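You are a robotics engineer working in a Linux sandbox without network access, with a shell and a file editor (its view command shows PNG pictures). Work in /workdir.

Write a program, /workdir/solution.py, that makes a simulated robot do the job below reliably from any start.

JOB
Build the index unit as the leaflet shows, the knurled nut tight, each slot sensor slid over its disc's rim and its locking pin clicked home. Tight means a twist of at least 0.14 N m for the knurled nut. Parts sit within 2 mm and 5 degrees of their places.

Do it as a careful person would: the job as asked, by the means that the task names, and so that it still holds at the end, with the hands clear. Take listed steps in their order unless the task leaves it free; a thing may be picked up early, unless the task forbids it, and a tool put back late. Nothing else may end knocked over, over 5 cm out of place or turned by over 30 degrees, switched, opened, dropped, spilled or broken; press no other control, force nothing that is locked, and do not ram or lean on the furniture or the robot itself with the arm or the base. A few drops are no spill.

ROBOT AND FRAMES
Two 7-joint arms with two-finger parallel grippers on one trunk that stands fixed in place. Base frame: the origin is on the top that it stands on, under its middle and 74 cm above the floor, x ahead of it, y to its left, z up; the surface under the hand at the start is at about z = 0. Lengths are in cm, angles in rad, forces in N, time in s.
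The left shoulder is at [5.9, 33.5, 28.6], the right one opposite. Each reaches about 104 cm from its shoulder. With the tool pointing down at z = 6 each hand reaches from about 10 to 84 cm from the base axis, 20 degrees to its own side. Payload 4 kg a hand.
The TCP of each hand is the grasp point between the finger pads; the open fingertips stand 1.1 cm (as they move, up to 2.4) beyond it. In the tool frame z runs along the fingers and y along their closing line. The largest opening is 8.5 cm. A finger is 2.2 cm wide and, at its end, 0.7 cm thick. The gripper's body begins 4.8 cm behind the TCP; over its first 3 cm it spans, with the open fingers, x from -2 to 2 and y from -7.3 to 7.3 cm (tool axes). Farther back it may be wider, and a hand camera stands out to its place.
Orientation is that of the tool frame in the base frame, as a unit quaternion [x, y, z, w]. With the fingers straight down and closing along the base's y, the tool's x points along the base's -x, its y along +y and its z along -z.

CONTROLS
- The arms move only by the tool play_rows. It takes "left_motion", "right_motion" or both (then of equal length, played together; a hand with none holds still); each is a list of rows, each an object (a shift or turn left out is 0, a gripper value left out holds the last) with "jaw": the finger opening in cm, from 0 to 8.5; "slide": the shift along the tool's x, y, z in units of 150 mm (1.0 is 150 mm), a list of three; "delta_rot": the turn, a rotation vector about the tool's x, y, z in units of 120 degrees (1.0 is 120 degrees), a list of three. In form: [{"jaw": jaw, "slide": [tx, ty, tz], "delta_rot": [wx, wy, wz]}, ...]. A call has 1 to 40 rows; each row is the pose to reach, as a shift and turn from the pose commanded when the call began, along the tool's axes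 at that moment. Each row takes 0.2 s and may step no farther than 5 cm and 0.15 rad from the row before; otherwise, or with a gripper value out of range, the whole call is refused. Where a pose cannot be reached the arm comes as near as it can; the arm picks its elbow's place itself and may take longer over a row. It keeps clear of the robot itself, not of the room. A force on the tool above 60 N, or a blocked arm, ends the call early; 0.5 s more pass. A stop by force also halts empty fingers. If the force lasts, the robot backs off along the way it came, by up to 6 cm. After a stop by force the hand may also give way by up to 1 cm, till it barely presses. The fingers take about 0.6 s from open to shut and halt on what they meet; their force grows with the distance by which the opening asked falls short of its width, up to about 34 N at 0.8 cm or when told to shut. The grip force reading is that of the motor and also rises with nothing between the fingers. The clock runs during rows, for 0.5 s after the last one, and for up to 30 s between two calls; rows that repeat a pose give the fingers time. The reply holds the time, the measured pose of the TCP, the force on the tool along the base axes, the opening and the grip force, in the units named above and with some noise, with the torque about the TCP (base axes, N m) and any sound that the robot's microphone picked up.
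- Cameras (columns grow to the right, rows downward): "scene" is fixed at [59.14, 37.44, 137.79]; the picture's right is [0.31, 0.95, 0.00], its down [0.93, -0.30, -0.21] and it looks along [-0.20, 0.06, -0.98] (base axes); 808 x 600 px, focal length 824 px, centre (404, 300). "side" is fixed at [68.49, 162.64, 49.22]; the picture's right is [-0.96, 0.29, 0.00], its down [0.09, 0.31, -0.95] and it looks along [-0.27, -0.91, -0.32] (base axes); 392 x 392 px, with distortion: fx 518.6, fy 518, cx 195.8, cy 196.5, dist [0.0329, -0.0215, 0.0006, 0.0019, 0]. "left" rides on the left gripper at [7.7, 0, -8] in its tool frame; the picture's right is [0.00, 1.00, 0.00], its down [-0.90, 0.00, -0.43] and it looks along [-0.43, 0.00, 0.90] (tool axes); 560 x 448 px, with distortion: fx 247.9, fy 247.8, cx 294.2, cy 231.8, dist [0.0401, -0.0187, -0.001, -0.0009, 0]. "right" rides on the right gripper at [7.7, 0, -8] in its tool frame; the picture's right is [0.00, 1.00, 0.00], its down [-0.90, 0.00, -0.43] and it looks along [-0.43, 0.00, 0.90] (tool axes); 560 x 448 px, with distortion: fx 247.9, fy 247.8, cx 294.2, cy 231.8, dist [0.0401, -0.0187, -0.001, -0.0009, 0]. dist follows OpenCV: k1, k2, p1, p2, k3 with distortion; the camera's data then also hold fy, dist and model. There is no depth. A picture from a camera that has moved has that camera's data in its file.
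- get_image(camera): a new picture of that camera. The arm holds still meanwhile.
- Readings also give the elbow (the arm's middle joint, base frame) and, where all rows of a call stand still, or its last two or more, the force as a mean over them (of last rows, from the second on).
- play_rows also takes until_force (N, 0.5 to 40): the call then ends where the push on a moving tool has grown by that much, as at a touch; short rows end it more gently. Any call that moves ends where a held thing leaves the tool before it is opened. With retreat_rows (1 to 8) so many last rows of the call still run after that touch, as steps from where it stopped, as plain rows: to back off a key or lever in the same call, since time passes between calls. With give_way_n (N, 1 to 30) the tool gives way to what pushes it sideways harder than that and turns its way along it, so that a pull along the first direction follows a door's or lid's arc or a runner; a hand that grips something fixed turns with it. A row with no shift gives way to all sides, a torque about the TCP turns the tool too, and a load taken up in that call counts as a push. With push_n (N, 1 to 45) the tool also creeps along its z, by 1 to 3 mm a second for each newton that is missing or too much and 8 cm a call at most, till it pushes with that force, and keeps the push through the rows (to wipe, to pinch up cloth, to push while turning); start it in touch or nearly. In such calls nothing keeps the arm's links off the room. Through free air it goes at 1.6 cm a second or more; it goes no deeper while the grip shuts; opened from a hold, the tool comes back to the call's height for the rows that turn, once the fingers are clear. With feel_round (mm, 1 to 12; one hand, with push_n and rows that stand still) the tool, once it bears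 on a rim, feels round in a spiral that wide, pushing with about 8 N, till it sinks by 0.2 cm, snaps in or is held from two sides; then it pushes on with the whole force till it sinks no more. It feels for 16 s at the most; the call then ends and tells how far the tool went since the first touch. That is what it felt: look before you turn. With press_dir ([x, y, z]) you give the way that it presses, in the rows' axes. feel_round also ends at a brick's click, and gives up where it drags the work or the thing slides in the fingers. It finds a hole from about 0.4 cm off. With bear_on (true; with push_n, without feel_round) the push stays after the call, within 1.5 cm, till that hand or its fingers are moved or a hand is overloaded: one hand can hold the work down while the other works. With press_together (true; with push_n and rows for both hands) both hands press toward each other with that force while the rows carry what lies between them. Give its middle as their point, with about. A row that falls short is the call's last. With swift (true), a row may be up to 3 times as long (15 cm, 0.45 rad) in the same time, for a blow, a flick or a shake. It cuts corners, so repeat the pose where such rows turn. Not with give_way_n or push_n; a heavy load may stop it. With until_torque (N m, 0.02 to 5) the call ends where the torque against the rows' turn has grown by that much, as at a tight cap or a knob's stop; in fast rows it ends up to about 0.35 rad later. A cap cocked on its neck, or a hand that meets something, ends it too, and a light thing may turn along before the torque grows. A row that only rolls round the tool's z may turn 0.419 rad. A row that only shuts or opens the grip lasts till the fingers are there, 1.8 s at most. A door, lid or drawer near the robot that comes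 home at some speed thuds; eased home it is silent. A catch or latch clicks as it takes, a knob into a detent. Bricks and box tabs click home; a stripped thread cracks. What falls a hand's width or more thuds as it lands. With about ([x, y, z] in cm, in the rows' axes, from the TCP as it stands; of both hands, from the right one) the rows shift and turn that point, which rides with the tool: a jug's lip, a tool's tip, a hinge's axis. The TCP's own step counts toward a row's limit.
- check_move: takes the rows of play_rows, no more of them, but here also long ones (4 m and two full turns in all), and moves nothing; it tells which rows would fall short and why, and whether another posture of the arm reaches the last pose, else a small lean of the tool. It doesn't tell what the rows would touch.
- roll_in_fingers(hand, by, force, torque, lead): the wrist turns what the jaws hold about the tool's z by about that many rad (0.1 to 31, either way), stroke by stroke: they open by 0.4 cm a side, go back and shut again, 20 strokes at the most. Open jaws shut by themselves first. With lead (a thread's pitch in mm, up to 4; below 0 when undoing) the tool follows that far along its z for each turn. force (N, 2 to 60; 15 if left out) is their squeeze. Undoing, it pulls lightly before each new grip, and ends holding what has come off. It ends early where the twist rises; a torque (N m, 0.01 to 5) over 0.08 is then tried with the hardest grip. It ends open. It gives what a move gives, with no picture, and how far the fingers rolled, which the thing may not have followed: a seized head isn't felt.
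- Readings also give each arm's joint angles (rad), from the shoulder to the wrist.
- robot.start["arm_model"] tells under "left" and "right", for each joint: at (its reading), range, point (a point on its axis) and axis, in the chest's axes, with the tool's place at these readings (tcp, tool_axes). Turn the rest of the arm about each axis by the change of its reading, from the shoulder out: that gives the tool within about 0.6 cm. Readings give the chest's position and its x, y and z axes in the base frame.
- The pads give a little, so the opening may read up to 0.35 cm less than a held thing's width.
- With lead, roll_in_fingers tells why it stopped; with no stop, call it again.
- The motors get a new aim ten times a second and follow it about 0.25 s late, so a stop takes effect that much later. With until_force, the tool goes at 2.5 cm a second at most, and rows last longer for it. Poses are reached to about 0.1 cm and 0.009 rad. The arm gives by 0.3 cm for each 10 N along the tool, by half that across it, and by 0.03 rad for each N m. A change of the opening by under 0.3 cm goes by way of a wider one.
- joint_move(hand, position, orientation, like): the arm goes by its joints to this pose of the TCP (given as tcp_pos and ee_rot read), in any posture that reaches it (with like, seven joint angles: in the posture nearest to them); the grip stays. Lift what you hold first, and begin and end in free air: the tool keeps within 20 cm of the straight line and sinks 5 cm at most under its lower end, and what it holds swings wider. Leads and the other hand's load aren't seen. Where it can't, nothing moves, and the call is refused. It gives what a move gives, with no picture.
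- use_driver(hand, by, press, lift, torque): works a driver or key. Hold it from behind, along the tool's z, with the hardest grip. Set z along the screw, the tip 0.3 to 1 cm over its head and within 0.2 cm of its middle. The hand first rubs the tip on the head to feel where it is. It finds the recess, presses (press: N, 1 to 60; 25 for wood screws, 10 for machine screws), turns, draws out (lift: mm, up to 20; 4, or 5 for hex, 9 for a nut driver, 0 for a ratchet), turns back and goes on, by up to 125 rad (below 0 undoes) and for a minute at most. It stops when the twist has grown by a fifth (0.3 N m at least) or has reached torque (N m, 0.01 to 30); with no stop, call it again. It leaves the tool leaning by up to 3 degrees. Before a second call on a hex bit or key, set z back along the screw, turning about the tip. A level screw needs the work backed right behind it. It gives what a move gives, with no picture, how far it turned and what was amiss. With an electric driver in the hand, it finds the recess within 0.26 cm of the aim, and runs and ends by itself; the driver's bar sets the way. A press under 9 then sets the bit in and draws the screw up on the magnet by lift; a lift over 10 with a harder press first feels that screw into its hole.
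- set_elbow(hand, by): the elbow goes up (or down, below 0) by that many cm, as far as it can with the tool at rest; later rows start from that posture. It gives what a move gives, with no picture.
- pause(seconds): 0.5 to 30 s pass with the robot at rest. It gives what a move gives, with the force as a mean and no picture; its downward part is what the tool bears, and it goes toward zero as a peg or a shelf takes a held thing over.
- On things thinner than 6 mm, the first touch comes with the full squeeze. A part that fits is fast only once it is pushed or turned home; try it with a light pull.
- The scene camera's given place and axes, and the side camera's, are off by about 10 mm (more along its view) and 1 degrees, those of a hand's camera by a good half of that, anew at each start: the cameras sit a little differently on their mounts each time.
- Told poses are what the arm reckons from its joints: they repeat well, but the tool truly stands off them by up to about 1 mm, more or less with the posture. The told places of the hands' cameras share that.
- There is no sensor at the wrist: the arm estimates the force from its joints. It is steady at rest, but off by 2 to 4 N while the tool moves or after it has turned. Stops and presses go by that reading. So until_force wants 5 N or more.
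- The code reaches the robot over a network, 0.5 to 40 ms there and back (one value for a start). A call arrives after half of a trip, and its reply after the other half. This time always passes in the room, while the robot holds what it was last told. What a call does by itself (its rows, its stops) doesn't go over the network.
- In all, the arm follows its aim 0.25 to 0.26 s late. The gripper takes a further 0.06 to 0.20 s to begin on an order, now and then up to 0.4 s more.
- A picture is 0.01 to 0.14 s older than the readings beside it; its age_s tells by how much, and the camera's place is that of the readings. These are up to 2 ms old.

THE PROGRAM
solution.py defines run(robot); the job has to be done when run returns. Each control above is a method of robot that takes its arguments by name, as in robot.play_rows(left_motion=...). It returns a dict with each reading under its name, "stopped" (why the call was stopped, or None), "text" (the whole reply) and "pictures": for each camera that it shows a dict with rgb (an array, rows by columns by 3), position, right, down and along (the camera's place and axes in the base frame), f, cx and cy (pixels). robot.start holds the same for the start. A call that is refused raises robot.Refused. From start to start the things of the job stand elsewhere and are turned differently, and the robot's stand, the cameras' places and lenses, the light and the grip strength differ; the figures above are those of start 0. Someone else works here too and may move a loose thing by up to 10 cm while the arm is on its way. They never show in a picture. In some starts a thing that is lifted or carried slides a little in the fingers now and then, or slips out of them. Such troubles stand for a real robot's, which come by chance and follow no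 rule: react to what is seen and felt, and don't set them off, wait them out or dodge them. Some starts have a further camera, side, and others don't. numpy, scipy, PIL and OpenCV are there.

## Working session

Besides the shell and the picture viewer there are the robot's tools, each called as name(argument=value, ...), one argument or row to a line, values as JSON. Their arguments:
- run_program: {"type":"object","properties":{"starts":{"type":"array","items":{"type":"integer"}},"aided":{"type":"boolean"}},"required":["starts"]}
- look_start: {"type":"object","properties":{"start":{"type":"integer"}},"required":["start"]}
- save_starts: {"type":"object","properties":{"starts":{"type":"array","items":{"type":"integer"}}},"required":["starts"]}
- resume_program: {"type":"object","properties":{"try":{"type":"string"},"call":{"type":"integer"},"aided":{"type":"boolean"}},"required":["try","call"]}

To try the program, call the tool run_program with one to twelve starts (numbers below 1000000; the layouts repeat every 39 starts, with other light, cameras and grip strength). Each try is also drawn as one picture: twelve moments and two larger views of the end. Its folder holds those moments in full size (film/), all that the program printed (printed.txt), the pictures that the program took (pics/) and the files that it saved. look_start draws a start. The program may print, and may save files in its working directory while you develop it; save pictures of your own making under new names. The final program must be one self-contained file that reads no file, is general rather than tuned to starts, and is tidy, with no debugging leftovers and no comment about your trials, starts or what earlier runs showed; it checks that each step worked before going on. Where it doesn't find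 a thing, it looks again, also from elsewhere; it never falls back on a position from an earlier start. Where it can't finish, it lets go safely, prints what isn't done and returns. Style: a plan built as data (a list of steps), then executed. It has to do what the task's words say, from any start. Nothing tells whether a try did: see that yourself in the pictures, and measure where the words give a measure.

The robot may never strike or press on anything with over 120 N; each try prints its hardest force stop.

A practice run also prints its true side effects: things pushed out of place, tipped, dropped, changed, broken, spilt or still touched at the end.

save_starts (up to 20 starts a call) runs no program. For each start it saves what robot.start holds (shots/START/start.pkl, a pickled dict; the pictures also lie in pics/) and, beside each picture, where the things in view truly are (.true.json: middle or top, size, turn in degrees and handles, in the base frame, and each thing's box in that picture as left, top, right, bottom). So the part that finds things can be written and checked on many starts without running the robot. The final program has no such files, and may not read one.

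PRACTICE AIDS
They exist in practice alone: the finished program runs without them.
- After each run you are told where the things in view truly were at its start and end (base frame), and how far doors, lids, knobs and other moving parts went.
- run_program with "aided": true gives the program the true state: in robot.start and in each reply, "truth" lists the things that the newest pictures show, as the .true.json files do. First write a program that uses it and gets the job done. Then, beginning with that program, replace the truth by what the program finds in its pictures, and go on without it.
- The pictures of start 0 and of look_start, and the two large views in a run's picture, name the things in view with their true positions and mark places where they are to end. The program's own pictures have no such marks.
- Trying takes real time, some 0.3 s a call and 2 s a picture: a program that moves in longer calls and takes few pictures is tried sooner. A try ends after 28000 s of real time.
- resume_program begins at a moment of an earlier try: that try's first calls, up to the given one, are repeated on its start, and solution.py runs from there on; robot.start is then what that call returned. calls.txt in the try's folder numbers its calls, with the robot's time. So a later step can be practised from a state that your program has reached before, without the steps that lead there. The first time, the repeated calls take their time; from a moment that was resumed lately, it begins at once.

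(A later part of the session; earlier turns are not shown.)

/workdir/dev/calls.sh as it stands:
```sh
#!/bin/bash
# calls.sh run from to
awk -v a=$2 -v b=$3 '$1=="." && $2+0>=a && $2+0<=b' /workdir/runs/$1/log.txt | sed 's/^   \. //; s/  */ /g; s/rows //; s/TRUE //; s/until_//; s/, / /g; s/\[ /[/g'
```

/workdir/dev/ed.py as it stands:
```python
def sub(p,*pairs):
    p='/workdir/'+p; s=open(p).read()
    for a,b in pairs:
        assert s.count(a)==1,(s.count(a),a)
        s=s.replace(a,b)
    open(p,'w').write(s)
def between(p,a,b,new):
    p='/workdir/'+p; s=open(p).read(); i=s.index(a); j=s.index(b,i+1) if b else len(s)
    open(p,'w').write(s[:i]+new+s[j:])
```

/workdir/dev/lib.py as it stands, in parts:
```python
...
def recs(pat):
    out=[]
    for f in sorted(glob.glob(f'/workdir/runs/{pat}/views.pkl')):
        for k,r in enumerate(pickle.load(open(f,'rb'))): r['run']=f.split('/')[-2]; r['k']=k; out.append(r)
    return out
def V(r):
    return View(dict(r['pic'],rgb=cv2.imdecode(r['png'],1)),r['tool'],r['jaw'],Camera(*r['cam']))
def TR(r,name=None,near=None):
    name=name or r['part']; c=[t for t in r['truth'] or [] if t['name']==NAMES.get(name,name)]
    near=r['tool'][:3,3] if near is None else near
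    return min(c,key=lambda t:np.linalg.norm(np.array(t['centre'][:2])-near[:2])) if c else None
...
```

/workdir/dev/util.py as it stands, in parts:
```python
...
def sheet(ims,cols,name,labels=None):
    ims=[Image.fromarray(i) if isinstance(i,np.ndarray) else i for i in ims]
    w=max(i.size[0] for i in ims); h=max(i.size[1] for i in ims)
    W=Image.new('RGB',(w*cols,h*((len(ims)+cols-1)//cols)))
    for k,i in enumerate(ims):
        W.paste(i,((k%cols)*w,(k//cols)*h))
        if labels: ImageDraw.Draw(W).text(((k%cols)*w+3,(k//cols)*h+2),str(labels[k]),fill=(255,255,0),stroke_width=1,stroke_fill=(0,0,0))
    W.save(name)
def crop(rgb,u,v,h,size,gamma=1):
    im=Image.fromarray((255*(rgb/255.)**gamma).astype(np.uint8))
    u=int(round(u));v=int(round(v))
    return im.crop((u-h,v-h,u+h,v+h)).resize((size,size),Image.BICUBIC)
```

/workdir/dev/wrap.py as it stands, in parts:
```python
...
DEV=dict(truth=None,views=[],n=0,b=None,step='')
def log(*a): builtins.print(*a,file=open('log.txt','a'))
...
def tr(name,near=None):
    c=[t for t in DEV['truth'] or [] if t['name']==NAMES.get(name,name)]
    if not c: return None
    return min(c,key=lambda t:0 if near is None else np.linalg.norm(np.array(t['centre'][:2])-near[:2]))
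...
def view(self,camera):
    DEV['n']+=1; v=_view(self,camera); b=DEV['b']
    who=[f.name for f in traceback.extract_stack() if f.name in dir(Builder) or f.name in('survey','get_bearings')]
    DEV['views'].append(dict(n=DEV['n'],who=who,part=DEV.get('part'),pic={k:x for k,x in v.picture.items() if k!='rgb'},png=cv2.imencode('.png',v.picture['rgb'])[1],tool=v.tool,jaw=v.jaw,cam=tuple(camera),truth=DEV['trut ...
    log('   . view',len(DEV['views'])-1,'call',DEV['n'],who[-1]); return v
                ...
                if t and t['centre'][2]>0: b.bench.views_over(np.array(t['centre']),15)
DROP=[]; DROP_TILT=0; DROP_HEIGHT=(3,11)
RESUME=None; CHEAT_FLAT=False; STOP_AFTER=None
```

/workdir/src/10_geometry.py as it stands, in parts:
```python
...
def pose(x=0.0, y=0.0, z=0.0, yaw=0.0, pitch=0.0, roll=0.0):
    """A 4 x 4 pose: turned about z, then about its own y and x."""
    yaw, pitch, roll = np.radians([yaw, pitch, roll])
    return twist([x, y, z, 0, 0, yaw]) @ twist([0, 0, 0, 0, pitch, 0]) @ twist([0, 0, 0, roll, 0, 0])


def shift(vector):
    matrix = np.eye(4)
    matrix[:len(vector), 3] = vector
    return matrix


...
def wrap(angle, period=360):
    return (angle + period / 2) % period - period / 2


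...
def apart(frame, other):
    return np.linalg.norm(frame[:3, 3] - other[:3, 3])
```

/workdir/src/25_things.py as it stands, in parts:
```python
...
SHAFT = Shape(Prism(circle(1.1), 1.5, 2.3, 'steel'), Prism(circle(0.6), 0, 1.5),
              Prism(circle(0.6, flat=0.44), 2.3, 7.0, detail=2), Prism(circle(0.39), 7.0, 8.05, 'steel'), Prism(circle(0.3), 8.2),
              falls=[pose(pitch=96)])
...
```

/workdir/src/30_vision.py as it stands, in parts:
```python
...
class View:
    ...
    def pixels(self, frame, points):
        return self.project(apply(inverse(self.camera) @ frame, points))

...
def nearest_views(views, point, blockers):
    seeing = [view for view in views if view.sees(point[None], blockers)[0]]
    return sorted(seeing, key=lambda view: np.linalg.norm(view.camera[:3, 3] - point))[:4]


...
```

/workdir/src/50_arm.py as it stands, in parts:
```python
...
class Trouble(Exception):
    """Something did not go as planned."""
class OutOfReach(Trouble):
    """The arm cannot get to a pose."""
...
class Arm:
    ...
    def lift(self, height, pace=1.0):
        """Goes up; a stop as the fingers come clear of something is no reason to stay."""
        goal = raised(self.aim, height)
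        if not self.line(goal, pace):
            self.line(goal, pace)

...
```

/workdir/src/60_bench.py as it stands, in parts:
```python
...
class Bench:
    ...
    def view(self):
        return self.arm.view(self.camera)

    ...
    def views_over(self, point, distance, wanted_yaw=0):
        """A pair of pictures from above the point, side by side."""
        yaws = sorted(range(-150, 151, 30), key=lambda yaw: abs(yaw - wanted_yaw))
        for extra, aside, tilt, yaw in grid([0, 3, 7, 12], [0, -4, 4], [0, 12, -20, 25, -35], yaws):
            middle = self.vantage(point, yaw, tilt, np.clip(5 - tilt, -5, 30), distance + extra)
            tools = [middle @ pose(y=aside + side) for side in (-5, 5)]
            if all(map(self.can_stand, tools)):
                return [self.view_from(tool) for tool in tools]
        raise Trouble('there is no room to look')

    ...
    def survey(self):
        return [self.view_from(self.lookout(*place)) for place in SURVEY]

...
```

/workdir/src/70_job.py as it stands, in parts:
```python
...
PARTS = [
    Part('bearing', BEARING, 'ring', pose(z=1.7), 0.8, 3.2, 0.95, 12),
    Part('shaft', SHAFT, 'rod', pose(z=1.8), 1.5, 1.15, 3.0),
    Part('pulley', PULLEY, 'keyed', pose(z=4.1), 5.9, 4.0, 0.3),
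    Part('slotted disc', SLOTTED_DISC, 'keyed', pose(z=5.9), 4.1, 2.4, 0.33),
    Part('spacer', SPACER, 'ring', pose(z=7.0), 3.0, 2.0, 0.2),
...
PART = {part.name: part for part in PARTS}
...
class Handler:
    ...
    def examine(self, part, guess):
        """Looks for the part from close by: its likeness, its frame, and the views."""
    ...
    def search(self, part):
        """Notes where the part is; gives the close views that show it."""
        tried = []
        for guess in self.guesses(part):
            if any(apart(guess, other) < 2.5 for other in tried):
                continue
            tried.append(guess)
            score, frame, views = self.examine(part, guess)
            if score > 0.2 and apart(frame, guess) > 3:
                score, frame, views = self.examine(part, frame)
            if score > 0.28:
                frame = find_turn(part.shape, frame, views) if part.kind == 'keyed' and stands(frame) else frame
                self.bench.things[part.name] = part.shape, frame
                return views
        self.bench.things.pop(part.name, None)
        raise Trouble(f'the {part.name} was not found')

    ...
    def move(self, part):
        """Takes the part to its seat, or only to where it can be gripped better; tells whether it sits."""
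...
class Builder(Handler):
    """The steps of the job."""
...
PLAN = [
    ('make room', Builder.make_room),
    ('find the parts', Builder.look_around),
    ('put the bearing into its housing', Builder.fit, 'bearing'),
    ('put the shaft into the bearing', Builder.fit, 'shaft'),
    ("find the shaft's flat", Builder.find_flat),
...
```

run_program(
  starts=[1,2,3,5,6,8],
  aided=true,
)

```text
start 1: the program ran to its end; ended at 185 s after 91 calls; force stops 0; side effects: none; picture: runs/038_start1/film.png
truly, at the start (base frame, cm): ball bearing middle [52.5, 53.4, 0.8], turned 124.0 degrees; index shaft middle [28.0, 28.4, 4.1], turned 85.0 degrees; timing pulley middle [28.2, 49.0, 0.9], turned 175.0 degrees; slotted disc middle [41.7, 52.1, 0.6], turned -122.0 degrees; spacer ring middle [43.0, 72.5, 0.5], turned 145.0 degrees; home disc middle [33.4, 59.8, 0.6], turned -173.0 degrees; short slot sensor middle [20.8, 23.5, 2.8], turned 125.0 degrees; tall slot sensor middle [27.5, 10.3, 3.9], turned -32.0 degrees; knurled nut middle [50.7, 37.9, 0.7], turned -146.0 degrees; locking pin middle [35.5, 43.2, 1.8], turned 1.0 degrees; locking pin middle [24.5, 31.1, 1.8], turned 154.0 degrees; shaft board middle [32.2, 22.3, 1.1], turned -135.0 degrees; index unit leaflet middle [61.3, 21.4, 13.3], turned -147.0 degrees
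truly, at the end (base frame, cm): ball bearing middle [49.7, 59.1, 0.8], turned 110.0 degrees; index shaft middle [28.0, 28.4, 4.1], turned 85.0 degrees; timing pulley middle [28.2, 49.0, 0.9], turned 175.0 degrees; slotted disc middle [41.7, 52.1, 0.6], turned -122.0 degrees; spacer ring middle [43.0, 72.5, 0.5], turned 145.0 degrees; home disc middle [33.4, 59.8, 0.6], turned -173.0 degrees; short slot sensor middle [20.8, 23.5, 2.8], turned 125.0 degrees; tall slot sensor middle [27.5, 10.3, 3.9], turned -32.0 degrees; knurled nut middle [50.7, 37.9, 0.7], turned -146.0 degrees; locking pin middle [35.5, 43.2, 1.8], turned 1.0 degrees; locking pin middle [24.5, 31.1, 1.8], turned 154.0 degrees; shaft board middle [32.2, 22.3, 1.1], turned -135.0 degrees; index unit leaflet middle [61.3, 21.4, 13.3], turned -147.0 degrees
EXC

start 2: the program ran to its end; ended at 195 s after 89 calls; force stops 0; side effects: none; picture: runs/038_start2/film.png
truly, at the start (base frame, cm): ball bearing middle [65.5, 50.8, 0.8], turned -15.0 degrees; index shaft middle [52.1, 43.1, 4.1], turned -179.0 degrees; timing pulley middle [48.0, 54.8, 0.9], turned -64.0 degrees; slotted disc middle [31.5, 43.2, 0.6], turned 170.0 degrees; spacer ring middle [55.4, 53.9, 0.5], turned 97.0 degrees; home disc middle [28.2, 54.5, 0.6], turned -90.0 degrees; short slot sensor middle [20.3, 21.5, 2.8], turned -15.0 degrees; tall slot sensor middle [26.7, 33.6, 3.9], turned 32.0 degrees; knurled nut middle [43.9, 60.8, 0.7], turned 89.0 degrees; locking pin middle [26.9, 11.0, 1.8], turned 14.0 degrees; locking pin middle [22.2, 35.1, 1.8], turned 167.0 degrees; index unit leaflet middle [57.1, 22.7, 13.3], turned -136.0 degrees; shaft board middle [32.2, 22.3, 1.1], turned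 -135.0 degrees
truly, at the end (base frame, cm): ball bearing middle [62.0, 48.6, 0.8], turned -161.0 degrees; index shaft middle [52.1, 43.1, 4.1], turned -179.0 degrees; timing pulley middle [48.0, 54.8, 0.9], turned -64.0 degrees; slotted disc middle [31.5, 43.2, 0.6], turned 170.0 degrees; spacer ring middle [55.4, 53.9, 0.5], turned 97.0 degrees; home disc middle [28.2, 54.5, 0.6], turned -90.0 degrees; short slot sensor middle [20.3, 21.5, 2.8], turned -15.0 degrees; tall slot sensor middle [26.7, 33.6, 3.9], turned 32.0 degrees; knurled nut middle [43.9, 60.8, 0.7], turned 89.0 degrees; locking pin middle [26.9, 11.0, 1.8], turned 14.0 degrees; locking pin middle [22.2, 35.1, 1.8], turned 167.0 degrees; index unit leaflet middle [57.1, 22.7, 13.3], turned -136.0 degrees; shaft board middle [32.2, 22.3, 1.1], turned -135.0 degrees
EXC

start 3: the program ran to its end; ended at 277 s after 150 calls; force stops 0; side effects: none; picture: runs/038_start3/film.png
truly, at the start (base frame, cm): ball bearing middle [47.9, 54.5, 0.8], turned 54.0 degrees; index shaft middle [26.5, 45.4, 4.1], turned 14.0 degrees; timing pulley middle [29.3, 57.4, 0.9], turned -60.0 degrees; slotted disc middle [58.1, 53.0, 0.6], turned -161.0 degrees; spacer ring middle [34.5, 44.7, 0.5], turned 173.0 degrees; home disc middle [41.6, 50.4, 0.6], turned -65.0 degrees; short slot sensor middle [27.9, 32.3, 2.8], turned 21.0 degrees; tall slot sensor middle [33.7, 53.9, 3.9], turned -122.0 degrees; knurled nut middle [43.1, 67.9, 0.7], turned 162.0 degrees; locking pin middle [21.6, 40.1, 1.8], turned -79.0 degrees; locking pin middle [20.0, 21.6, 1.8], turned -169.0 degrees; shaft board middle [32.2, 22.3, 1.1], turned -135.0 degrees; index unit leaflet middle [60.8, 26.1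, 13.3], turned -143.0 degrees
truly, at the end (base frame, cm): ball bearing middle [43.1, 51.2, 1.7], turned 120.0 degrees; index shaft middle [26.5, 45.4, 4.1], turned 14.0 degrees; timing pulley middle [29.3, 57.4, 0.9], turned -60.0 degrees; slotted disc middle [58.1, 53.0, 0.6], turned -161.0 degrees; spacer ring middle [34.5, 44.7, 0.5], turned 173.0 degrees; home disc middle [41.3, 50.3, 0.6], turned -65.0 degrees; short slot sensor middle [27.9, 32.3, 2.8], turned 21.0 degrees; tall slot sensor middle [33.7, 53.9, 3.9], turned -122.0 degrees; knurled nut middle [43.1, 67.9, 0.7], turned 162.0 degrees; locking pin middle [21.6, 40.1, 1.8], turned -79.0 degrees; locking pin middle [20.0, 21.6, 1.8], turned -169.0 degrees; shaft board middle [32.2, 22.3, 1.1], turned -135.0 degrees; index unit leaflet middle [60.8, 26.1, 13.3], turned -143.0 degrees
EXC

start 5: the program ran to its end; ended at 252 s after 134 calls; force stops 0; side effects: none; picture: runs/038_start5/film.png
truly, at the start (base frame, cm): ball bearing middle [44.2, 61.2, 0.8], turned -169.0 degrees; index shaft middle [42.7, 47.9, 4.1], turned 50.0 degrees; timing pulley middle [46.8, 36.1, 0.9], turned -19.0 degrees; slotted disc middle [33.7, 57.8, 0.6], turned 86.0 degrees; spacer ring middle [47.2, 69.2, 0.5], turned -106.0 degrees; home disc middle [55.4, 52.0, 0.6], turned -21.0 degrees; short slot sensor middle [28.1, 51.9, 2.8], turned 60.0 degrees; tall slot sensor middle [29.4, 36.0, 3.9], turned -62.0 degrees; knurled nut middle [38.2, 45.7, 0.7], turned 33.0 degrees; locking pin middle [31.8, 39.5, 1.8], turned 36.0 degrees; locking pin middle [16.8, 23.4, 1.8], turned 73.0 degrees; index unit leaflet middle [52.0, 19.4, 13.3], turned -132.0 degrees; shaft board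 middle [32.2, 22.3, 1.1], turned -135.0 degrees
truly, at the end (base frame, cm): ball bearing middle [42.3, 53.3, 1.6], turned 128.0 degrees; index shaft middle [42.7, 47.9, 4.1], turned 50.0 degrees; timing pulley middle [46.8, 36.1, 0.9], turned -19.0 degrees; slotted disc middle [33.7, 57.8, 0.6], turned 86.0 degrees; spacer ring middle [47.2, 69.2, 0.5], turned -106.0 degrees; home disc middle [55.4, 52.0, 0.6], turned -21.0 degrees; short slot sensor middle [28.1, 51.9, 2.8], turned 60.0 degrees; tall slot sensor middle [29.4, 36.0, 3.9], turned -62.0 degrees; knurled nut middle [38.2, 45.7, 0.7], turned 33.0 degrees; locking pin middle [31.8, 39.5, 1.8], turned 36.0 degrees; locking pin middle [16.8, 23.4, 1.8], turned 73.0 degrees; shaft board middle [32.2, 22.3, 1.1], turned -135.0 degrees; index unit leaflet middle [52.0, 19.4, 13.3], turned -132.0 degrees
EXC

start 6: the program ran to its end; ended at 337 s after 141 calls; force stops 0; side effects: none; picture: runs/038_start6/film.png
truly, at the start (base frame, cm): ball bearing middle [58.8, 73.0, 0.8], turned -42.0 degrees; index shaft middle [38.3, 37.4, 4.1], turned -9.0 degrees; timing pulley middle [64.2, 62.3, 0.9], turned -6.0 degrees; slotted disc middle [50.0, 57.4, 0.6], turned -76.0 degrees; spacer ring middle [45.9, 68.2, 0.5], turned 109.0 degrees; home disc middle [43.0, 62.8, 0.6], turned 44.0 degrees; short slot sensor middle [20.6, 34.5, 2.8], turned -43.0 degrees; tall slot sensor middle [22.5, 43.9, 3.9], turned -166.0 degrees; knurled nut middle [53.3, 64.7, 0.7], turned -7.0 degrees; locking pin middle [54.9, 41.1, 1.8], turned -50.0 degrees; locking pin middle [39.9, 52.8, 1.8], turned -159.0 degrees; shaft board middle [39.2, 29.4, 1.1], turned -135.0 degrees; index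 unit leaflet middle [62.0, 26.3, 13.3], turned -131.0 degrees
truly, at the end (base frame, cm): ball bearing middle [57.3, 62.0, 0.8], turned -35.0 degrees; index shaft middle [46.7, 42.0, 2.2], turned -176.0 degrees; timing pulley middle [64.2, 62.3, 0.9], turned -6.0 degrees; slotted disc middle [50.0, 57.4, 0.6], turned -76.0 degrees; spacer ring middle [45.9, 68.2, 0.5], turned 109.0 degrees; home disc middle [43.0, 62.8, 0.6], turned 44.0 degrees; short slot sensor middle [20.6, 34.5, 2.8], turned -43.0 degrees; tall slot sensor middle [22.5, 43.9, 3.9], turned -166.0 degrees; knurled nut middle [53.3, 64.7, 0.7], turned -7.0 degrees; locking pin middle [54.9, 41.1, 1.8], turned -50.0 degrees; locking pin middle [39.9, 52.8, 1.8], turned -159.0 degrees; shaft board middle [39.2, 29.4, 1.1], turned -135.0 degrees; index unit leaflet middle [62.0, 26.3, 13.3], turned -131.0 degrees
EXC

start 8: the program ran to its end; ended at 166 s after 73 calls; force stops 0; side effects: none; picture: runs/038_start8/film.png
truly, at the start (base frame, cm): ball bearing middle [19.4, 38.4, 0.8], turned 98.0 degrees; index shaft middle [6.3, 18.9, 4.1], turned 29.0 degrees; timing pulley middle [43.5, 47.3, 0.9], turned 86.0 degrees; slotted disc middle [29.3, 56.2, 0.6], turned 146.0 degrees; spacer ring middle [35.7, 62.7, 0.5], turned 158.0 degrees; home disc middle [54.6, 42.0, 0.6], turned -151.0 degrees; short slot sensor middle [43.6, 55.4, 2.8], turned -56.0 degrees; tall slot sensor middle [20.9, 31.4, 3.9], turned 43.0 degrees; knurled nut middle [35.5, 50.0, 0.7], turned 7.0 degrees; locking pin middle [34.8, 22.3, 1.8], turned 101.0 degrees; locking pin middle [38.8, 24.0, 1.8], turned 135.0 degrees; index unit leaflet middle [51.7, 16.0, 13.3], turned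 -131.0 degrees; shaft board middle [25.1, 15.2, 1.1], turned -135.0 degrees
truly, at the end (base frame, cm): ball bearing middle [22.4, 39.6, 0.8], turned 95.0 degrees; index shaft middle [6.3, 18.9, 4.1], turned 29.0 degrees; timing pulley middle [43.5, 47.3, 0.9], turned 86.0 degrees; slotted disc middle [29.3, 56.2, 0.6], turned 146.0 degrees; spacer ring middle [35.7, 62.7, 0.5], turned 158.0 degrees; home disc middle [54.6, 42.0, 0.6], turned -151.0 degrees; short slot sensor middle [43.6, 55.4, 2.8], turned -56.0 degrees; tall slot sensor middle [20.9, 31.4, 3.9], turned 43.0 degrees; knurled nut middle [35.5, 50.0, 0.7], turned 7.0 degrees; locking pin middle [34.8, 22.3, 1.8], turned 101.0 degrees; locking pin middle [38.8, 24.0, 1.8], turned 135.0 degrees; shaft board middle [25.1, 15.2, 1.1], turned -135.0 degrees
EXC
```

```bash
cd /workdir && for s in 1 2 3 5 6 8; do tail -6 runs/038_start$s/log.txt | head -4 | cut -c1-160 | grep -v '\^'; done | sort | uniq -c; grep -A30 Traceback runs/038_start8/log.txt | grep File | tail -4
```

```text
      6     log('   . view',len(DEV['views'])-1,'call',DEV['n'],who[-1]); return v
      6   File "solution.py", line 1509, in view
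      6 IndexError: list index out of range
  File "solution.py", line 886, in views_over
  File "solution.py", line 869, in view_from
  File "solution.py", line 865, in view
  File "solution.py", line 1509, in view
```

```bash
cd /workdir && sed -i "s/f.name in('survey','get_bearings')\]/f.name in('survey','get_bearings')] or ['lost']/" dev/wrap.py && cat > dev/brief.sh <<'E'
#!/bin/bash
# brief.sh run from-pattern lines
grep -v '^   \.' /workdir/runs/$1/log.txt | sed -n "/$2/,\$p" | grep -v '^  sightings' | sed 's/  */ /g; s/, / /g; s/\[ /[/g; s/ call [0-9]* real.*//; s/TRUE/T/' | cut -c1-${4:-150} | head -${3:-40}
E
chmod +x dev/brief.sh; for s in 1 8 5 6; do echo == $s; dev/brief.sh 038_start$s 'DROPPED' 14; done
```

```text
== 1
 DROPPED bearing from [46.97 45.75 6.28] y-151 t-34 T [48.9 47.2 2.3] y124.0 t13 z1.1
 TROUBLE dropped
STEP fit bearing
 examine bearing 0.71 [48.96 47.03 1.32] y-0.2 l0.0 (7s)
 search bearing [48.96 47.03 1.32] y-0.2 l0.0 T [48.9 47.2 2.3] y124.0 t13 z1.1 (7s)
 examine bearing 0.73 [48.96 47.03 1.33] y0.1 l0.0 (6s)
 search bearing [48.96 47.03 1.33] y0.1 l0.0 T [48.9 47.2 2.3] y124.0 t13 z1.1 (6s)
 plan_move [48.96 47.03 4.61] y-135 t0 -> [49.44 59.4 3.27] y-150 t0 RELAY (6s)
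 held_pose [-0. 0. -0.02] -0.1 was [49.47 59.37 1.52] y-15.0 l0.1 T [49.5 59.5 2.3] y109.0 t12 z1.2 (0s)
 lower gap 0.31 (3s)
 move False T [49.7 59.1 0.8] y110.0 t0 z0.0 (37s)
 examine bearing 0.80 [49.62 59.1 0.02] y-0.1 l0.0 (5s)
 search bearing [49.62 59.1 0.02] y-0.1 l0.0 T [49.7 59.1 0.8] y110.0 t0 z0.0 (5s)
 RECOVERED bearing T [49.7 59.1 0.8] y110.0 t0 z0.0
== 8
 DROPPED bearing from [21.61 38.11 19.88] y-137 t0 T [22.4 39.6 0.8] y95.0 t0 z0.0
 TROUBLE dropped
STEP fit bearing
 examine bearing 0.83 [22.37 39.56 -0.02] y-0.5 l0.0 (15s)
 examine bearing 0.80 [22.36 39.57 -0.01] y-0.8 l0.0 (6s)
 search bearing [22.36 39.57 -0.01] y-0.8 l0.0 T [22.4 39.6 0.8] y95.0 t0 z0.0 (22s)
 RECOVERED bearing T [22.4 39.6 0.8] y95.0 t0 z0.0
STEP fit shaft
 TROUBLE there is no room to look
STEP fit shaft
 TROUBLE there is no room to look
STEP fit shaft
 TROUBLE there is no room to look
 LOST shaft T [6.3 18.9 4.1] y29.0 t0 z0.0
== 5
 DROPPED bearing from [43.85 54.53 6.73] y-149 t20 T [42.3 53.3 1.6] y128.0 t90 z-0.6
 TROUBLE dropped
STEP fit bearing
 examine bearing 0.01 [43.16 40.44 1.78] y-135.0 l0.0 (6s)
 examine bearing 0.13 [48.12 69.59 2.5 ] y43.0 l96.8 (11s)
 examine bearing 0.12 [46.9 68.58 2.87] y44.7 l90.0 (13s)
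 TROUBLE the bearing was not found
STEP fit bearing
 examine bearing 0.14 [48.37 69.63 2.87] y-134.1 l90.0 (11s)
 examine bearing 0.10 [47.56 68.94 1.3 ] y-0.2 l0.0 (5s)
 TROUBLE the bearing was not found
 LOST bearing T [42.3 53.3 1.6] y128.0 t90 z-0.6
Traceback (most recent call last):
 File "solution.py" line 1594 in _carry_out
== 6
 DROPPED bearing from [54.93 61.32 9.54] y-150 t-16 T [57.3 62.0 0.8] y-35.0 t0 z0.0
 TROUBLE dropped
STEP fit bearing
 examine bearing 0.82 [57.35 62.06 -0.02] y0.1 l0.0 (6s)
 examine bearing 0.79 [57.37 62.06 -0.03] y-0.2 l0.0 (5s)
 search bearing [57.37 62.06 -0.03] y-0.2 l0.0 T [57.3 62.0 0.8] y-35.0 t0 z0.0 (11s)
 RECOVERED bearing T [57.3 62.0 0.8] y-35.0 t0 z0.0
STEP fit shaft
 examine shaft 0.45 [38.35 37.34 0.01] y-4.1 l0.0 (15s)
 search shaft [38.35 37.34 0.01] y-4.1 l0.0 T [38.3 37.4 4.1] y-9.0 t0 z0.0 (15s)
 plan_move [38.35 37.34 5.43] y-184 t0 -> [50.26 47.42 7.22] y-165 t0 (2s)
 DROPPED shaft from [49.25 46.56 13.65] y-186 t-10 T [46.7 42.0 2.2] y-176.0 t93 z0.8
 TROUBLE dropped
STEP fit shaft
```

```bash
cd /workdir && dev/brief.sh 038_start1 'fit shaft' 8; dev/brief.sh 038_start2 'fit shaft' 8;  dev/brief.sh 038_start6 'DROPPED shaft' 12; cat > dev/a5.py <<'E'
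from lib import *
ims=[]
for spec in sys.argv[1:]:
    run,name=spec.split(':'); R=[r for r in recs(run) if r['part']==name and TR(r)]
    c=np.array(TR(R[-1])['centre']); R=[r for r in R if np.linalg.norm(TR(r)['centre']-c)<.5]
    vs=nearest_views([V(r) for r in R[:16]],c,())
    for v in vs: ims.append(crop(v.picture['rgb'],*v.pixels(np.eye(4),c[None])[0].round(),int(5*248/np.linalg.norm(v.camera[:3,3]-c)),160))
sheet(ims,8,'/tmp/a.png')
E
python3 dev/a5.py 038_start5:bearing 038_start3:bearing 038_start6:shaft 038_start1:shaft 038_start2:shaft
```

```text
STEP fit shaft
 TROUBLE there is no room to look
STEP fit shaft
 TROUBLE there is no room to look
STEP fit shaft
 TROUBLE there is no room to look
 LOST shaft T [28.0 28.4 4.1] y85.0 t0 z0.0
Traceback (most recent call last):
STEP fit shaft
 examine shaft 0.01 [-10.36 46.92 1.33] y106.2 l96.0 (12s)
 TROUBLE there is no room to look
STEP fit shaft
 TROUBLE there is no room to look
STEP fit shaft
 TROUBLE there is no room to look
 LOST shaft T [52.1 43.1 4.1] y-179.0 t0 z0.0
 DROPPED shaft from [49.25 46.56 13.65] y-186 t-10 T [46.7 42.0 2.2] y-176.0 t93 z0.8
 TROUBLE dropped
STEP fit shaft
 examine shaft 0.19 [45.48 45.85 2.77] y-177.4 l101.6 (12s)
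 examine shaft 0.16 [35.88 31.3 4.63] y148.1 l102.7 (23s)
 examine shaft 0.20 [55.87 32.69 5.22] y45.9 l96.0 (16s)
 examine shaft 0.18 [54.08 34.55 3.07] y150.3 l101.5 (21s)
 TROUBLE there is no room to look
STEP fit shaft
 TROUBLE there is no room to look
 LOST shaft T [46.7 42.0 2.2] y-176.0 t93 z0.8
Traceback (most recent call last):
```

View /tmp/a.png

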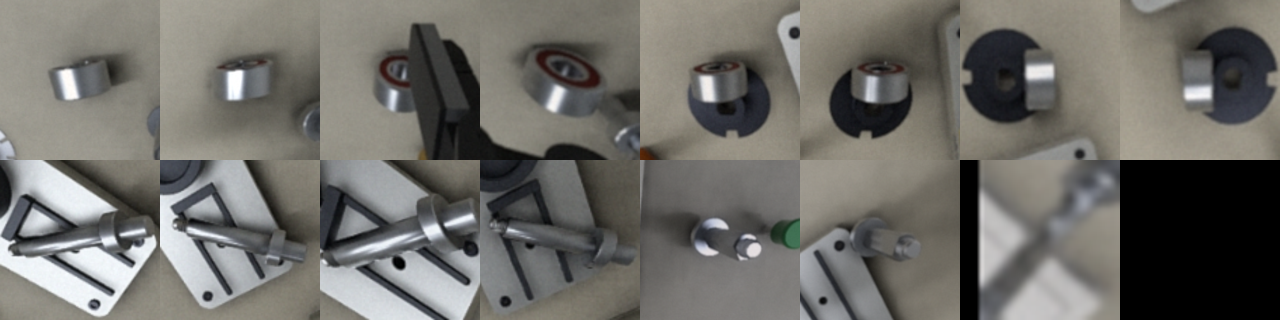

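```bash
cd /workdir && grep -h 'sightings SHAFT' runs/038_start{1,2,8}/log.txt | cut -c1-120 | awk 'NR<=9'; cat > /tmp/e4.py <<'E'
exec(open('dev/ed.py').read())
sub('dev/wrap.py',("DROP=[]; ",'''def collect():
    def fit(b,name):
        p=PART[name]
        for turn in range(2):
            DROP.append(name)
            with suppress(Trouble): b.move(p)
            if name in DROP: DROP.remove(name); return
            b.arm.lift(12); b.bench.view(); t=tr(name,b.arm.aim[:3,3]); b.loose.discard(name)
            if t is None or t['centre'][2]<0: b.bench.things.pop(name,None); return
            F=pose(*t['centre'],t['yaw'],t['tilt'])@shift(-p.shape.middle-[.95*(p.kind=='sensor'),0,0]); b.bench.things[name]=p.shape,F
            if t['tilt']>5 or t['foot_top_z'][0]>.4:
                with suppress(Trouble): b.bench.views_over(np.array(t['centre'])+np.r_[DEV['rng'].uniform(-1.5,1.5,2),0],15.5)
                if name in('bearing','shaft','slotted disc','spacer'): b.bench.survey()
                return
    def cheat(b):
        t=tr('shaft')
        if t: b.bench.things['shaft']=SHAFT,pose(*t['centre'][:2])
    _look=Builder.look_around
    def look_around(b):
        T=[t for t in b.arm.robot.start['truth'] if t['name']=='index shaft']; _look(b)
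        if T: b.bench.things['shaft']=SHAFT,pose(*T[0]['centre'][:2])
    PLAN[1:]=[('look',look_around)]+[(p.name,fit,p.name) for p in PARTS]
DROP=[]; '''))
sub('src/70_job.py',("""            score, frame, views = self.examine(part, guess)
            if score > 0.2 and apart(frame, guess) > 3:
                score, frame, views = self.examine(part, frame)
""","""            try:
                score, frame, views = self.examine(part, guess)
                if score > 0.2 and np.hypot(*(frame - guess)[:2, 3]) > 3:
                    score, frame, views = self.examine(part, frame)
            except OutOfReach:
                continue
"""))
sub('src/60_bench.py',("raise Trouble('there is no room to look')","raise OutOfReach('there is no room to look')"))
E
python3 /tmp/e4.py; dev/build.sh "ATTEMPTS=1;DROP_TILT=55;DROP_HEIGHT=(6,14);collect()"
```

```text
  sightings SHAFT 0.38 [ 1.42 31.82 -0.  ] y-1.5 l0.0 | 0.26 [28.   28.37 -0.01] y0.5 l0.0 (20s)
  sightings SHAFT 0.19 [-7.78 51.93  0.  ] y0.0 l0.0 | 0.18 [74.73 85.49 -0.  ] y0.0 l0.0 (7s)
  sightings SHAFT 0.01 [-10.36  46.92   1.33] y106.2 l96.0 (0s)
  sightings SHAFT 0.01 [-10.36  46.92   1.33] y106.2 l96.0 | 0.01 [-10.37  46.92   1.35] y105.5 l95.3 (1s)
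  sightings SHAFT 0.13 [ 2.35 33.91  1.33] y47.6 l96.0 | 0.13 [-2.07 33.87  1.32] y45.9 l96.0 (3s)
  sightings SHAFT 0.13 [ 2.31 34.06  1.7 ] y-16.3 l99.3 | 0.13 [ 2.35 33.91  1.33] y47.6 l96.0 (7s)
  sightings SHAFT 0.38 [ 1.46 31.81 -0.  ] y-2.2 l0.0 | 0.34 [ 6.28 18.93  0.02] y-0.5 l0.0 (6s)
1626 solution.py
```

run_program(
  starts=[1,2,3,5,6,9],
  aided=true,
)

```text
start 1: the program ran to its end; ended at 256 s after 126 calls; force stops 0; side effects: none; picture: runs/039_start1/film.png
truly, at the start (base frame, cm): ball bearing middle [52.5, 53.4, 0.8], turned 124.0 degrees; index shaft middle [28.0, 28.4, 4.1], turned 85.0 degrees; timing pulley middle [28.2, 49.0, 0.9], turned 175.0 degrees; slotted disc middle [41.7, 52.1, 0.6], turned -122.0 degrees; spacer ring middle [43.0, 72.5, 0.5], turned 145.0 degrees; home disc middle [33.4, 59.8, 0.6], turned -173.0 degrees; short slot sensor middle [20.8, 23.5, 2.8], turned 125.0 degrees; tall slot sensor middle [27.5, 10.3, 3.9], turned -32.0 degrees; knurled nut middle [50.7, 37.9, 0.7], turned -146.0 degrees; locking pin middle [35.5, 43.2, 1.8], turned 1.0 degrees; locking pin middle [24.5, 31.1, 1.8], turned 154.0 degrees; shaft board middle [32.2, 22.3, 1.1], turned -135.0 degrees; index unit leaflet middle [61.3, 21.4, 13.3], turned -147.0 degrees
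truly, at the end (base frame, cm): ball bearing middle [60.1, 49.3, 1.6], turned 116.0 degrees; index shaft middle [35.6, 31.9, 0.9], turned -115.0 degrees; timing pulley middle [28.2, 49.0, 0.9], turned 175.0 degrees; slotted disc middle [41.7, 52.1, 0.6], turned -122.0 degrees; spacer ring middle [43.0, 72.5, 0.5], turned 145.0 degrees; home disc middle [33.4, 59.8, 0.6], turned -173.0 degrees; short slot sensor middle [20.8, 23.5, 2.8], turned 125.0 degrees; tall slot sensor middle [27.5, 10.3, 3.9], turned -32.0 degrees; knurled nut middle [50.7, 37.9, 0.7], turned -146.0 degrees; locking pin middle [35.5, 43.2, 1.8], turned 1.0 degrees; locking pin middle [24.5, 31.1, 1.8], turned 154.0 degrees; shaft board middle [32.2, 22.3, 1.1], turned -135.0 degrees; index unit leaflet middle [61.3, 21.4, 13.3], turned -147.0 degrees
Stopped, since the arm fell short of a pose. Not done: shaft; pulley; slotted disc; spacer; home disc; nut; short sensor; tall sensor; first pin; second pin

start 2: the program ran to its end; ended at 800 s after 406 calls; force stops 0; side effects: ix bearing on the floor; ix pulley on the floor; picture: runs/039_start2/film.png
truly, at the start (base frame, cm): ball bearing middle [65.5, 50.8, 0.8], turned -15.0 degrees; index shaft middle [52.1, 43.1, 4.1], turned -179.0 degrees; timing pulley middle [48.0, 54.8, 0.9], turned -64.0 degrees; slotted disc middle [31.5, 43.2, 0.6], turned 170.0 degrees; spacer ring middle [55.4, 53.9, 0.5], turned 97.0 degrees; home disc middle [28.2, 54.5, 0.6], turned -90.0 degrees; short slot sensor middle [20.3, 21.5, 2.8], turned -15.0 degrees; tall slot sensor middle [26.7, 33.6, 3.9], turned 32.0 degrees; knurled nut middle [43.9, 60.8, 0.7], turned 89.0 degrees; locking pin middle [26.9, 11.0, 1.8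], turned 14.0 degrees; locking pin middle [22.2, 35.1, 1.8], turned 167.0 degrees; index unit leaflet middle [57.1, 22.7, 13.3], turned -136.0 degrees; shaft board middle [32.2, 22.3, 1.1], turned -135.0 degrees
truly, at the end (base frame, cm): ball bearing middle [-82.4, 213.6, -72.4], turned -18.0 degrees; index shaft middle [58.7, 45.0, 0.9], turned -41.0 degrees; timing pulley middle [99.5, 45.0, -73.1], turned 101.0 degrees; slotted disc middle [37.9, 41.7, 1.4], turned 164.0 degrees; spacer ring middle [56.1, 53.7, 0.5], turned 138.0 degrees; home disc middle [32.1, 52.3, 0.6], turned -81.0 degrees; short slot sensor middle [26.1, 20.1, 2.2], turned 167.0 degrees; tall slot sensor middle [28.6, 34.5, 1.0], turned -170.0 degrees; knurled nut middle [50.3, 64.8, 0.7], turned 162.0 degrees; locking pin middle [26.9, 11.0, 1.8], turned 14.0 degrees; locking pin middle [51.2, 36.9, 1.8], turned 173.0 degrees; shaft board middle [32.2, 22.3, 1.1], turned -135.0 degrees; index unit leaflet middle [57.1, 22.7, 13.3], turned -136.0 degrees
Stopped, since the arm fell short of a pose. Not done: first pin; second pin

start 3: the program ran to its end; ended at 132 s after 61 calls; force stops 0; side effects: none; picture: runs/039_start3/film.png
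truly, at the start (base frame, cm): ball bearing middle [47.9, 54.5, 0.8], turned 54.0 degrees; index shaft middle [26.5, 45.4, 4.1], turned 14.0 degrees; timing pulley middle [29.3, 57.4, 0.9], turned -60.0 degrees; slotted disc middle [58.1, 53.0, 0.6], turned -161.0 degrees; spacer ring middle [34.5, 44.7, 0.5], turned 173.0 degrees; home disc middle [41.6, 50.4, 0.6], turned -65.0 degrees; short slot sensor middle [27.9, 32.3, 2.8], turned 21.0 degrees; tall slot sensor middle [33.7, 53.9, 3.9], turned -122.0 degrees; knurled nut middle [43.1, 67.9, 0.7], turned 162.0 degrees; locking pin middle [21.6, 40.1, 1.8], turned -79.0 degrees; locking pin middle [20.0, 21.6, 1.8], turned -169.0 degrees; shaft board middle [32.2, 22.3, 1.1], turned -135.0 degrees; index unit leaflet middle [60.8, 26.1, 13.3], turned -143.0 degrees
truly, at the end (base frame, cm): ball bearing middle [35.4, 47.0, 0.8], turned 67.0 degrees; index shaft middle [26.5, 45.4, 4.1], turned 14.0 degrees; timing pulley middle [29.3, 57.4, 0.9], turned -60.0 degrees; slotted disc middle [58.1, 53.0, 0.6], turned -161.0 degrees; spacer ring middle [34.4, 44.3, 0.5], turned 172.0 degrees; home disc middle [41.6, 50.4, 0.6], turned -65.0 degrees; short slot sensor middle [27.9, 32.3, 2.8], turned 21.0 degrees; tall slot sensor middle [33.7, 53.9, 3.9], turned -122.0 degrees; knurled nut middle [43.1, 67.9, 0.7], turned 162.0 degrees; locking pin middle [21.6, 40.1, 1.8], turned -79.0 degrees; locking pin middle [20.0, 21.6, 1.8], turned -169.0 degrees; index unit leaflet middle [60.8, 26.1, 13.3], turned -143.0 degrees
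The index unit is built.

start 5: the program ran to its end; ended at 724 s after 405 calls; force stops 0; side effects: none; picture: runs/039_start5/film.png
truly, at the start (base frame, cm): ball bearing middle [44.2, 61.2, 0.8], turned -169.0 degrees; index shaft middle [42.7, 47.9, 4.1], turned 50.0 degrees; timing pulley middle [46.8, 36.1, 0.9], turned -19.0 degrees; slotted disc middle [33.7, 57.8, 0.6], turned 86.0 degrees; spacer ring middle [47.2, 69.2, 0.5], turned -106.0 degrees; home disc middle [55.4, 52.0, 0.6], turned -21.0 degrees; short slot sensor middle [28.1, 51.9, 2.8], turned 60.0 degrees; tall slot sensor middle [29.4, 36.0, 3.9], turned -62.0 degrees; knurled nut middle [38.2, 45.7, 0.7], turned 33.0 degrees; locking pin middle [31.8, 39.5, 1.8], turned 36.0 degrees; locking pin middle [16.8, 23.4, 1.8], turned 73.0 degrees; index unit leaflet middle [52.0, 19.4, 13.3], turned -132.0 degrees; shaft board middle [32.2, 22.3, 1.1], turned -135.0 degrees
truly, at the end (base frame, cm): ball bearing middle [44.6, 56.1, 1.6], turned 94.0 degrees; index shaft middle [31.9, 40.3, 0.9], turned 23.0 degrees; timing pulley middle [43.1, 40.3, 3.9], turned 40.0 degrees; slotted disc middle [36.0, 54.8, 0.6], turned 80.0 degrees; spacer ring middle [57.6, 62.8, 1.0], turned 45.0 degrees; home disc middle [49.0, 39.9, 1.5], turned -90.0 degrees; short slot sensor middle [40.0, 54.2, 1.1], turned 159.0 degrees; tall slot sensor middle [34.6, 39.7, 1.4], turned 162.0 degrees; knurled nut middle [33.7, 47.6, 1.3], turned 64.0 degrees; locking pin middle [38.7, 39.7, 1.9], turned 95.0 degrees; locking pin middle [15.7, 32.8, 0.7], turned 66.0 degrees; shaft board middle [32.2, 22.3, 1.1], turned -135.0 degrees; index unit leaflet middle [52.0, 19.4,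 13.3], turned -132.0 degrees
The index unit is built.

start 6: the program ran to its end; ended at 273 s after 146 calls; force stops 0; side effects: none; picture: runs/039_start6/film.png
truly, at the start (base frame, cm): ball bearing middle [58.8, 73.0, 0.8], turned -42.0 degrees; index shaft middle [38.3, 37.4, 4.1], turned -9.0 degrees; timing pulley middle [64.2, 62.3, 0.9], turned -6.0 degrees; slotted disc middle [50.0, 57.4, 0.6], turned -76.0 degrees; spacer ring middle [45.9, 68.2, 0.5], turned 109.0 degrees; home disc middle [43.0, 62.8, 0.6], turned 44.0 degrees; short slot sensor middle [20.6, 34.5, 2.8], turned -43.0 degrees; tall slot sensor middle [22.5, 43.9, 3.9], turned -166.0 degrees; knurled nut middle [53.3, 64.7, 0.7], turned -7.0 degrees; locking pin middle [54.9, 41.1, 1.8], turned -50.0 degrees; locking pin middle [39.9, 52.8, 1.8], turned -159.0 degrees; shaft board middle [39.2, 29.4, 1.1], turned -135.0 degrees; index unit leaflet middle [62.0, 26.3, 13.3], turned -131.0 degrees
truly, at the end (base frame, cm): ball bearing middle [49.1, 61.9, 0.8], turned -20.0 degrees; index shaft middle [23.2, 39.8, 0.9], turned -102.0 degrees; timing pulley middle [64.2, 61.5, 0.9], turned -5.0 degrees; slotted disc middle [50.0, 57.4, 0.6], turned -77.0 degrees; spacer ring middle [45.9, 68.2, 0.5], turned 109.0 degrees; home disc middle [43.0, 62.8, 0.6], turned 44.0 degrees; short slot sensor middle [20.6, 34.5, 2.8], turned -43.0 degrees; tall slot sensor middle [22.5, 43.9, 3.9], turned -166.0 degrees; knurled nut middle [53.3, 64.7, 0.7], turned -7.0 degrees; locking pin middle [54.9, 41.1, 1.8], turned -50.0 degrees; locking pin middle [39.9, 52.8, 1.8], turned -159.0 degrees; index unit leaflet middle [62.0, 26.3, 13.3], turned -131.0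 degrees
Stopped, since the arm fell short of a pose. Not done: pulley; slotted disc; spacer; home disc; nut; short sensor; tall sensor; first pin; second pin

start 9: the program ran to its end; ended at 314 s after 184 calls; force stops 0; side effects: none; picture: runs/039_start9/film.png
truly, at the start (base frame, cm): ball bearing middle [34.1, 58.7, 0.8], turned 117.0 degrees; index shaft middle [35.3, 19.6, 4.1], turned -93.0 degrees; timing pulley middle [47.1, 69.3, 0.9], turned -38.0 degrees; slotted disc middle [65.9, 59.7, 0.6], turned 138.0 degrees; spacer ring middle [41.3, 56.8, 0.5], turned 129.0 degrees; home disc middle [62.4, 47.7, 0.6], turned 145.0 degrees; short slot sensor middle [18.6, 40.4, 2.8], turned -141.0 degrees; tall slot sensor middle [33.0, 48.9, 3.9], turned -40.0 degrees; knurled nut middle [39.8, 66.4, 0.7], turned 165.0 degrees; locking pin middle [31.0, 43.2, 1.8], turned -56.0 degrees; locking pin middle [35.4, 36.3, 1.8], turned 33.0 degrees; shaft board middle [39.2, 29.4, 1.1], turned -135.0 degrees; index unit leaflet middle [64.3, 26.1, 13.3], turned -138.0 degrees
truly, at the end (base frame, cm): ball bearing middle [49.7, 59.1, 0.8], turned 33.0 degrees; index shaft middle [40.7, 29.5, 6.3], turned -88.0 degrees; timing pulley middle [47.7, 70.1, 0.9], turned -1.0 degrees; slotted disc middle [61.9, 56.3, 0.6], turned 122.0 degrees; spacer ring middle [36.8, 66.1, 0.5], turned -155.0 degrees; home disc middle [62.4, 47.7, 0.6], turned 145.0 degrees; short slot sensor middle [18.6, 40.4, 2.8], turned -141.0 degrees; tall slot sensor middle [33.0, 48.9, 3.9], turned -40.0 degrees; knurled nut middle [39.8, 66.4, 0.7], turned 165.0 degrees; locking pin middle [31.0, 43.2, 1.8], turned -56.0 degrees; locking pin middle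 [35.4, 36.3, 1.8], turned 33.0 degrees; index unit leaflet middle [64.3, 26.1, 13.3], turned -138.0 degrees
Stopped, since the arm fell short of a pose. Not done: slotted disc; spacer; home disc; nut; short sensor; tall sensor; first pin; second pin
```

```bash
cd /workdir && dev/brief.sh 039_start3 'fit shaft' 6; grep 'sightings SHAFT' runs/039_start3/log.txt | head -1; dev/calls.sh 039_start3 57 61 | cut -c1-120; for s in 1 6 9; do grep -A1 SHORT runs/039_start$s/log.txt | sed 's/  */ /g' | cut -c1-200; done
```

```text
STEP fit shaft
STEP fit pulley
STEP fit slotted disc
STEP fit spacer
STEP fit home disc
STEP fit nut
  sightings SHAFT 0.44 [26.48 45.32 -0.01] y0.2 l0.0 | 0.41 [ 1.37 32.21 -0.  ] y-2.0 l0.0 (6s)
57 126.0 [47.68 53.93 14.59] y-150 t26 err [0. 0. 0.] F [1.7 2.6 -1.2] -0.15 w 0.0 [35.4 47.0 0.8] y67.0 t0 z0.0 
58 127.2 {'jaw': 4.2} [47.68 53.93 14.59] y-150 t26 err [0. 0. 0.] F [1.7 2.8 -1.2] -0.13 w 4.15 [35.4 47.0 0.8] y67.0 t
59 128.7 [47.68 53.93 18.77] y-150 t26 err [0.04 0. 0. ] F [0.5 3.4 -0.1] -0.1 w 4.15 [35.4 47.0 0.8] y67.0 t0 z0.0 
60 131.6 [47.68 53.93 30.77] y-150 t26 err [0.01 -0.04 0.01] F [0.9 2.2 -1.7] -0.12 w 4.15 [35.4 47.0 0.8] y67.0 t0 z0.0
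 sightings SHORT_SENSOR 0.43 [21.31 22.7 0. ] y125.1 l0.0 | 0.08 [21.98 20.93 3.48] y-60.9 l123.7 (10s)
 sightings TALL_SENSOR 0.50 [26.64 10.86 0.01] y-31.9 l0.0 | 0.04 [30.49 9.61 -0. ] y-141.4 l0.0 (15s)
--
 SHORT [('left hand out of reach, approached as far as the arm can', 'row 12 (row 12: joint 6 at its end (1 is at the shoulder); short by 0.9 cm and 0.0 rad)')] [-0.36 0.64 -0.74 1.52 0.01 2.05 -0.48]
 . 126 256.2 rows [28.51 28.65 35.12] y-180 t57 err [-0.02 0. -1.77] F [-3.3, -3.5, 0.1] -0.47 w 2.2 TRUE [35.6, 31.9, 0.9] y-115.0 t96 z-1.0 
 sightings SHORT_SENSOR 0.56 [19.93 35.17 -0.12] y-43.3 l0.0 | 0.09 [18.79 36.17 3.48] y137.8 l123.7 (13s)
 sightings TALL_SENSOR 0.62 [23.46 44.23 -0.05] y-165.1 l0.0 | 0.05 [20.47 44.93 -0.01] y-70.1 l0.0 (15s)
--
 SHORT [('left hand out of reach, approached as far as the arm can', 'row 11 (row 11: joint 4, 6 at its end (1 is at the shoulder); short by 0.8 cm and 0.0 rad)')] [-0.5 1.1 -0.01 0.04 -0.07 2.03 -1.2
 . 146 273.0 rows [64.31 62.3 32.82] y-81 t4 err [ 0. -0.06 -2.68] F [0.3, -1.2, -0.1] -0.09 w 4.97 TRUE [64.2, 61.5, 0.9] y-5.0 t0 z0.0 
 sightings SHORT_SENSOR 0.58 [19.39 41.08 -0.1 ] y-141.0 l0.0 | 0.07 [19.93 43.2 0.44] y64.5 l75.3 (12s)
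 sightings TALL_SENSOR 0.56 [32.25 49.56 -0.04] y-39.8 l0.0 | 0.07 [35.26 47.19 -0.01] y143.0 l0.0 (14s)
--
 SHORT [('left hand out of reach, approached as far as the arm can', 'row 12 (row 12: joint 6 at its end (1 is at the shoulder); short by 0.8 cm and 0.0 rad)')] [-0.29 1.02 0.21 0.23 0.01 2.06 0.9 ]
 . 184 313.8 rows [61.92 56.68 31.29] y-207 t14 err [-0.08 0.02 -0.89] F [-1.1, -0.9, 0.4] -0.1 w 3.4 TRUE [61.9, 56.3, 0.6] y122.0 t0 z0.0 
```

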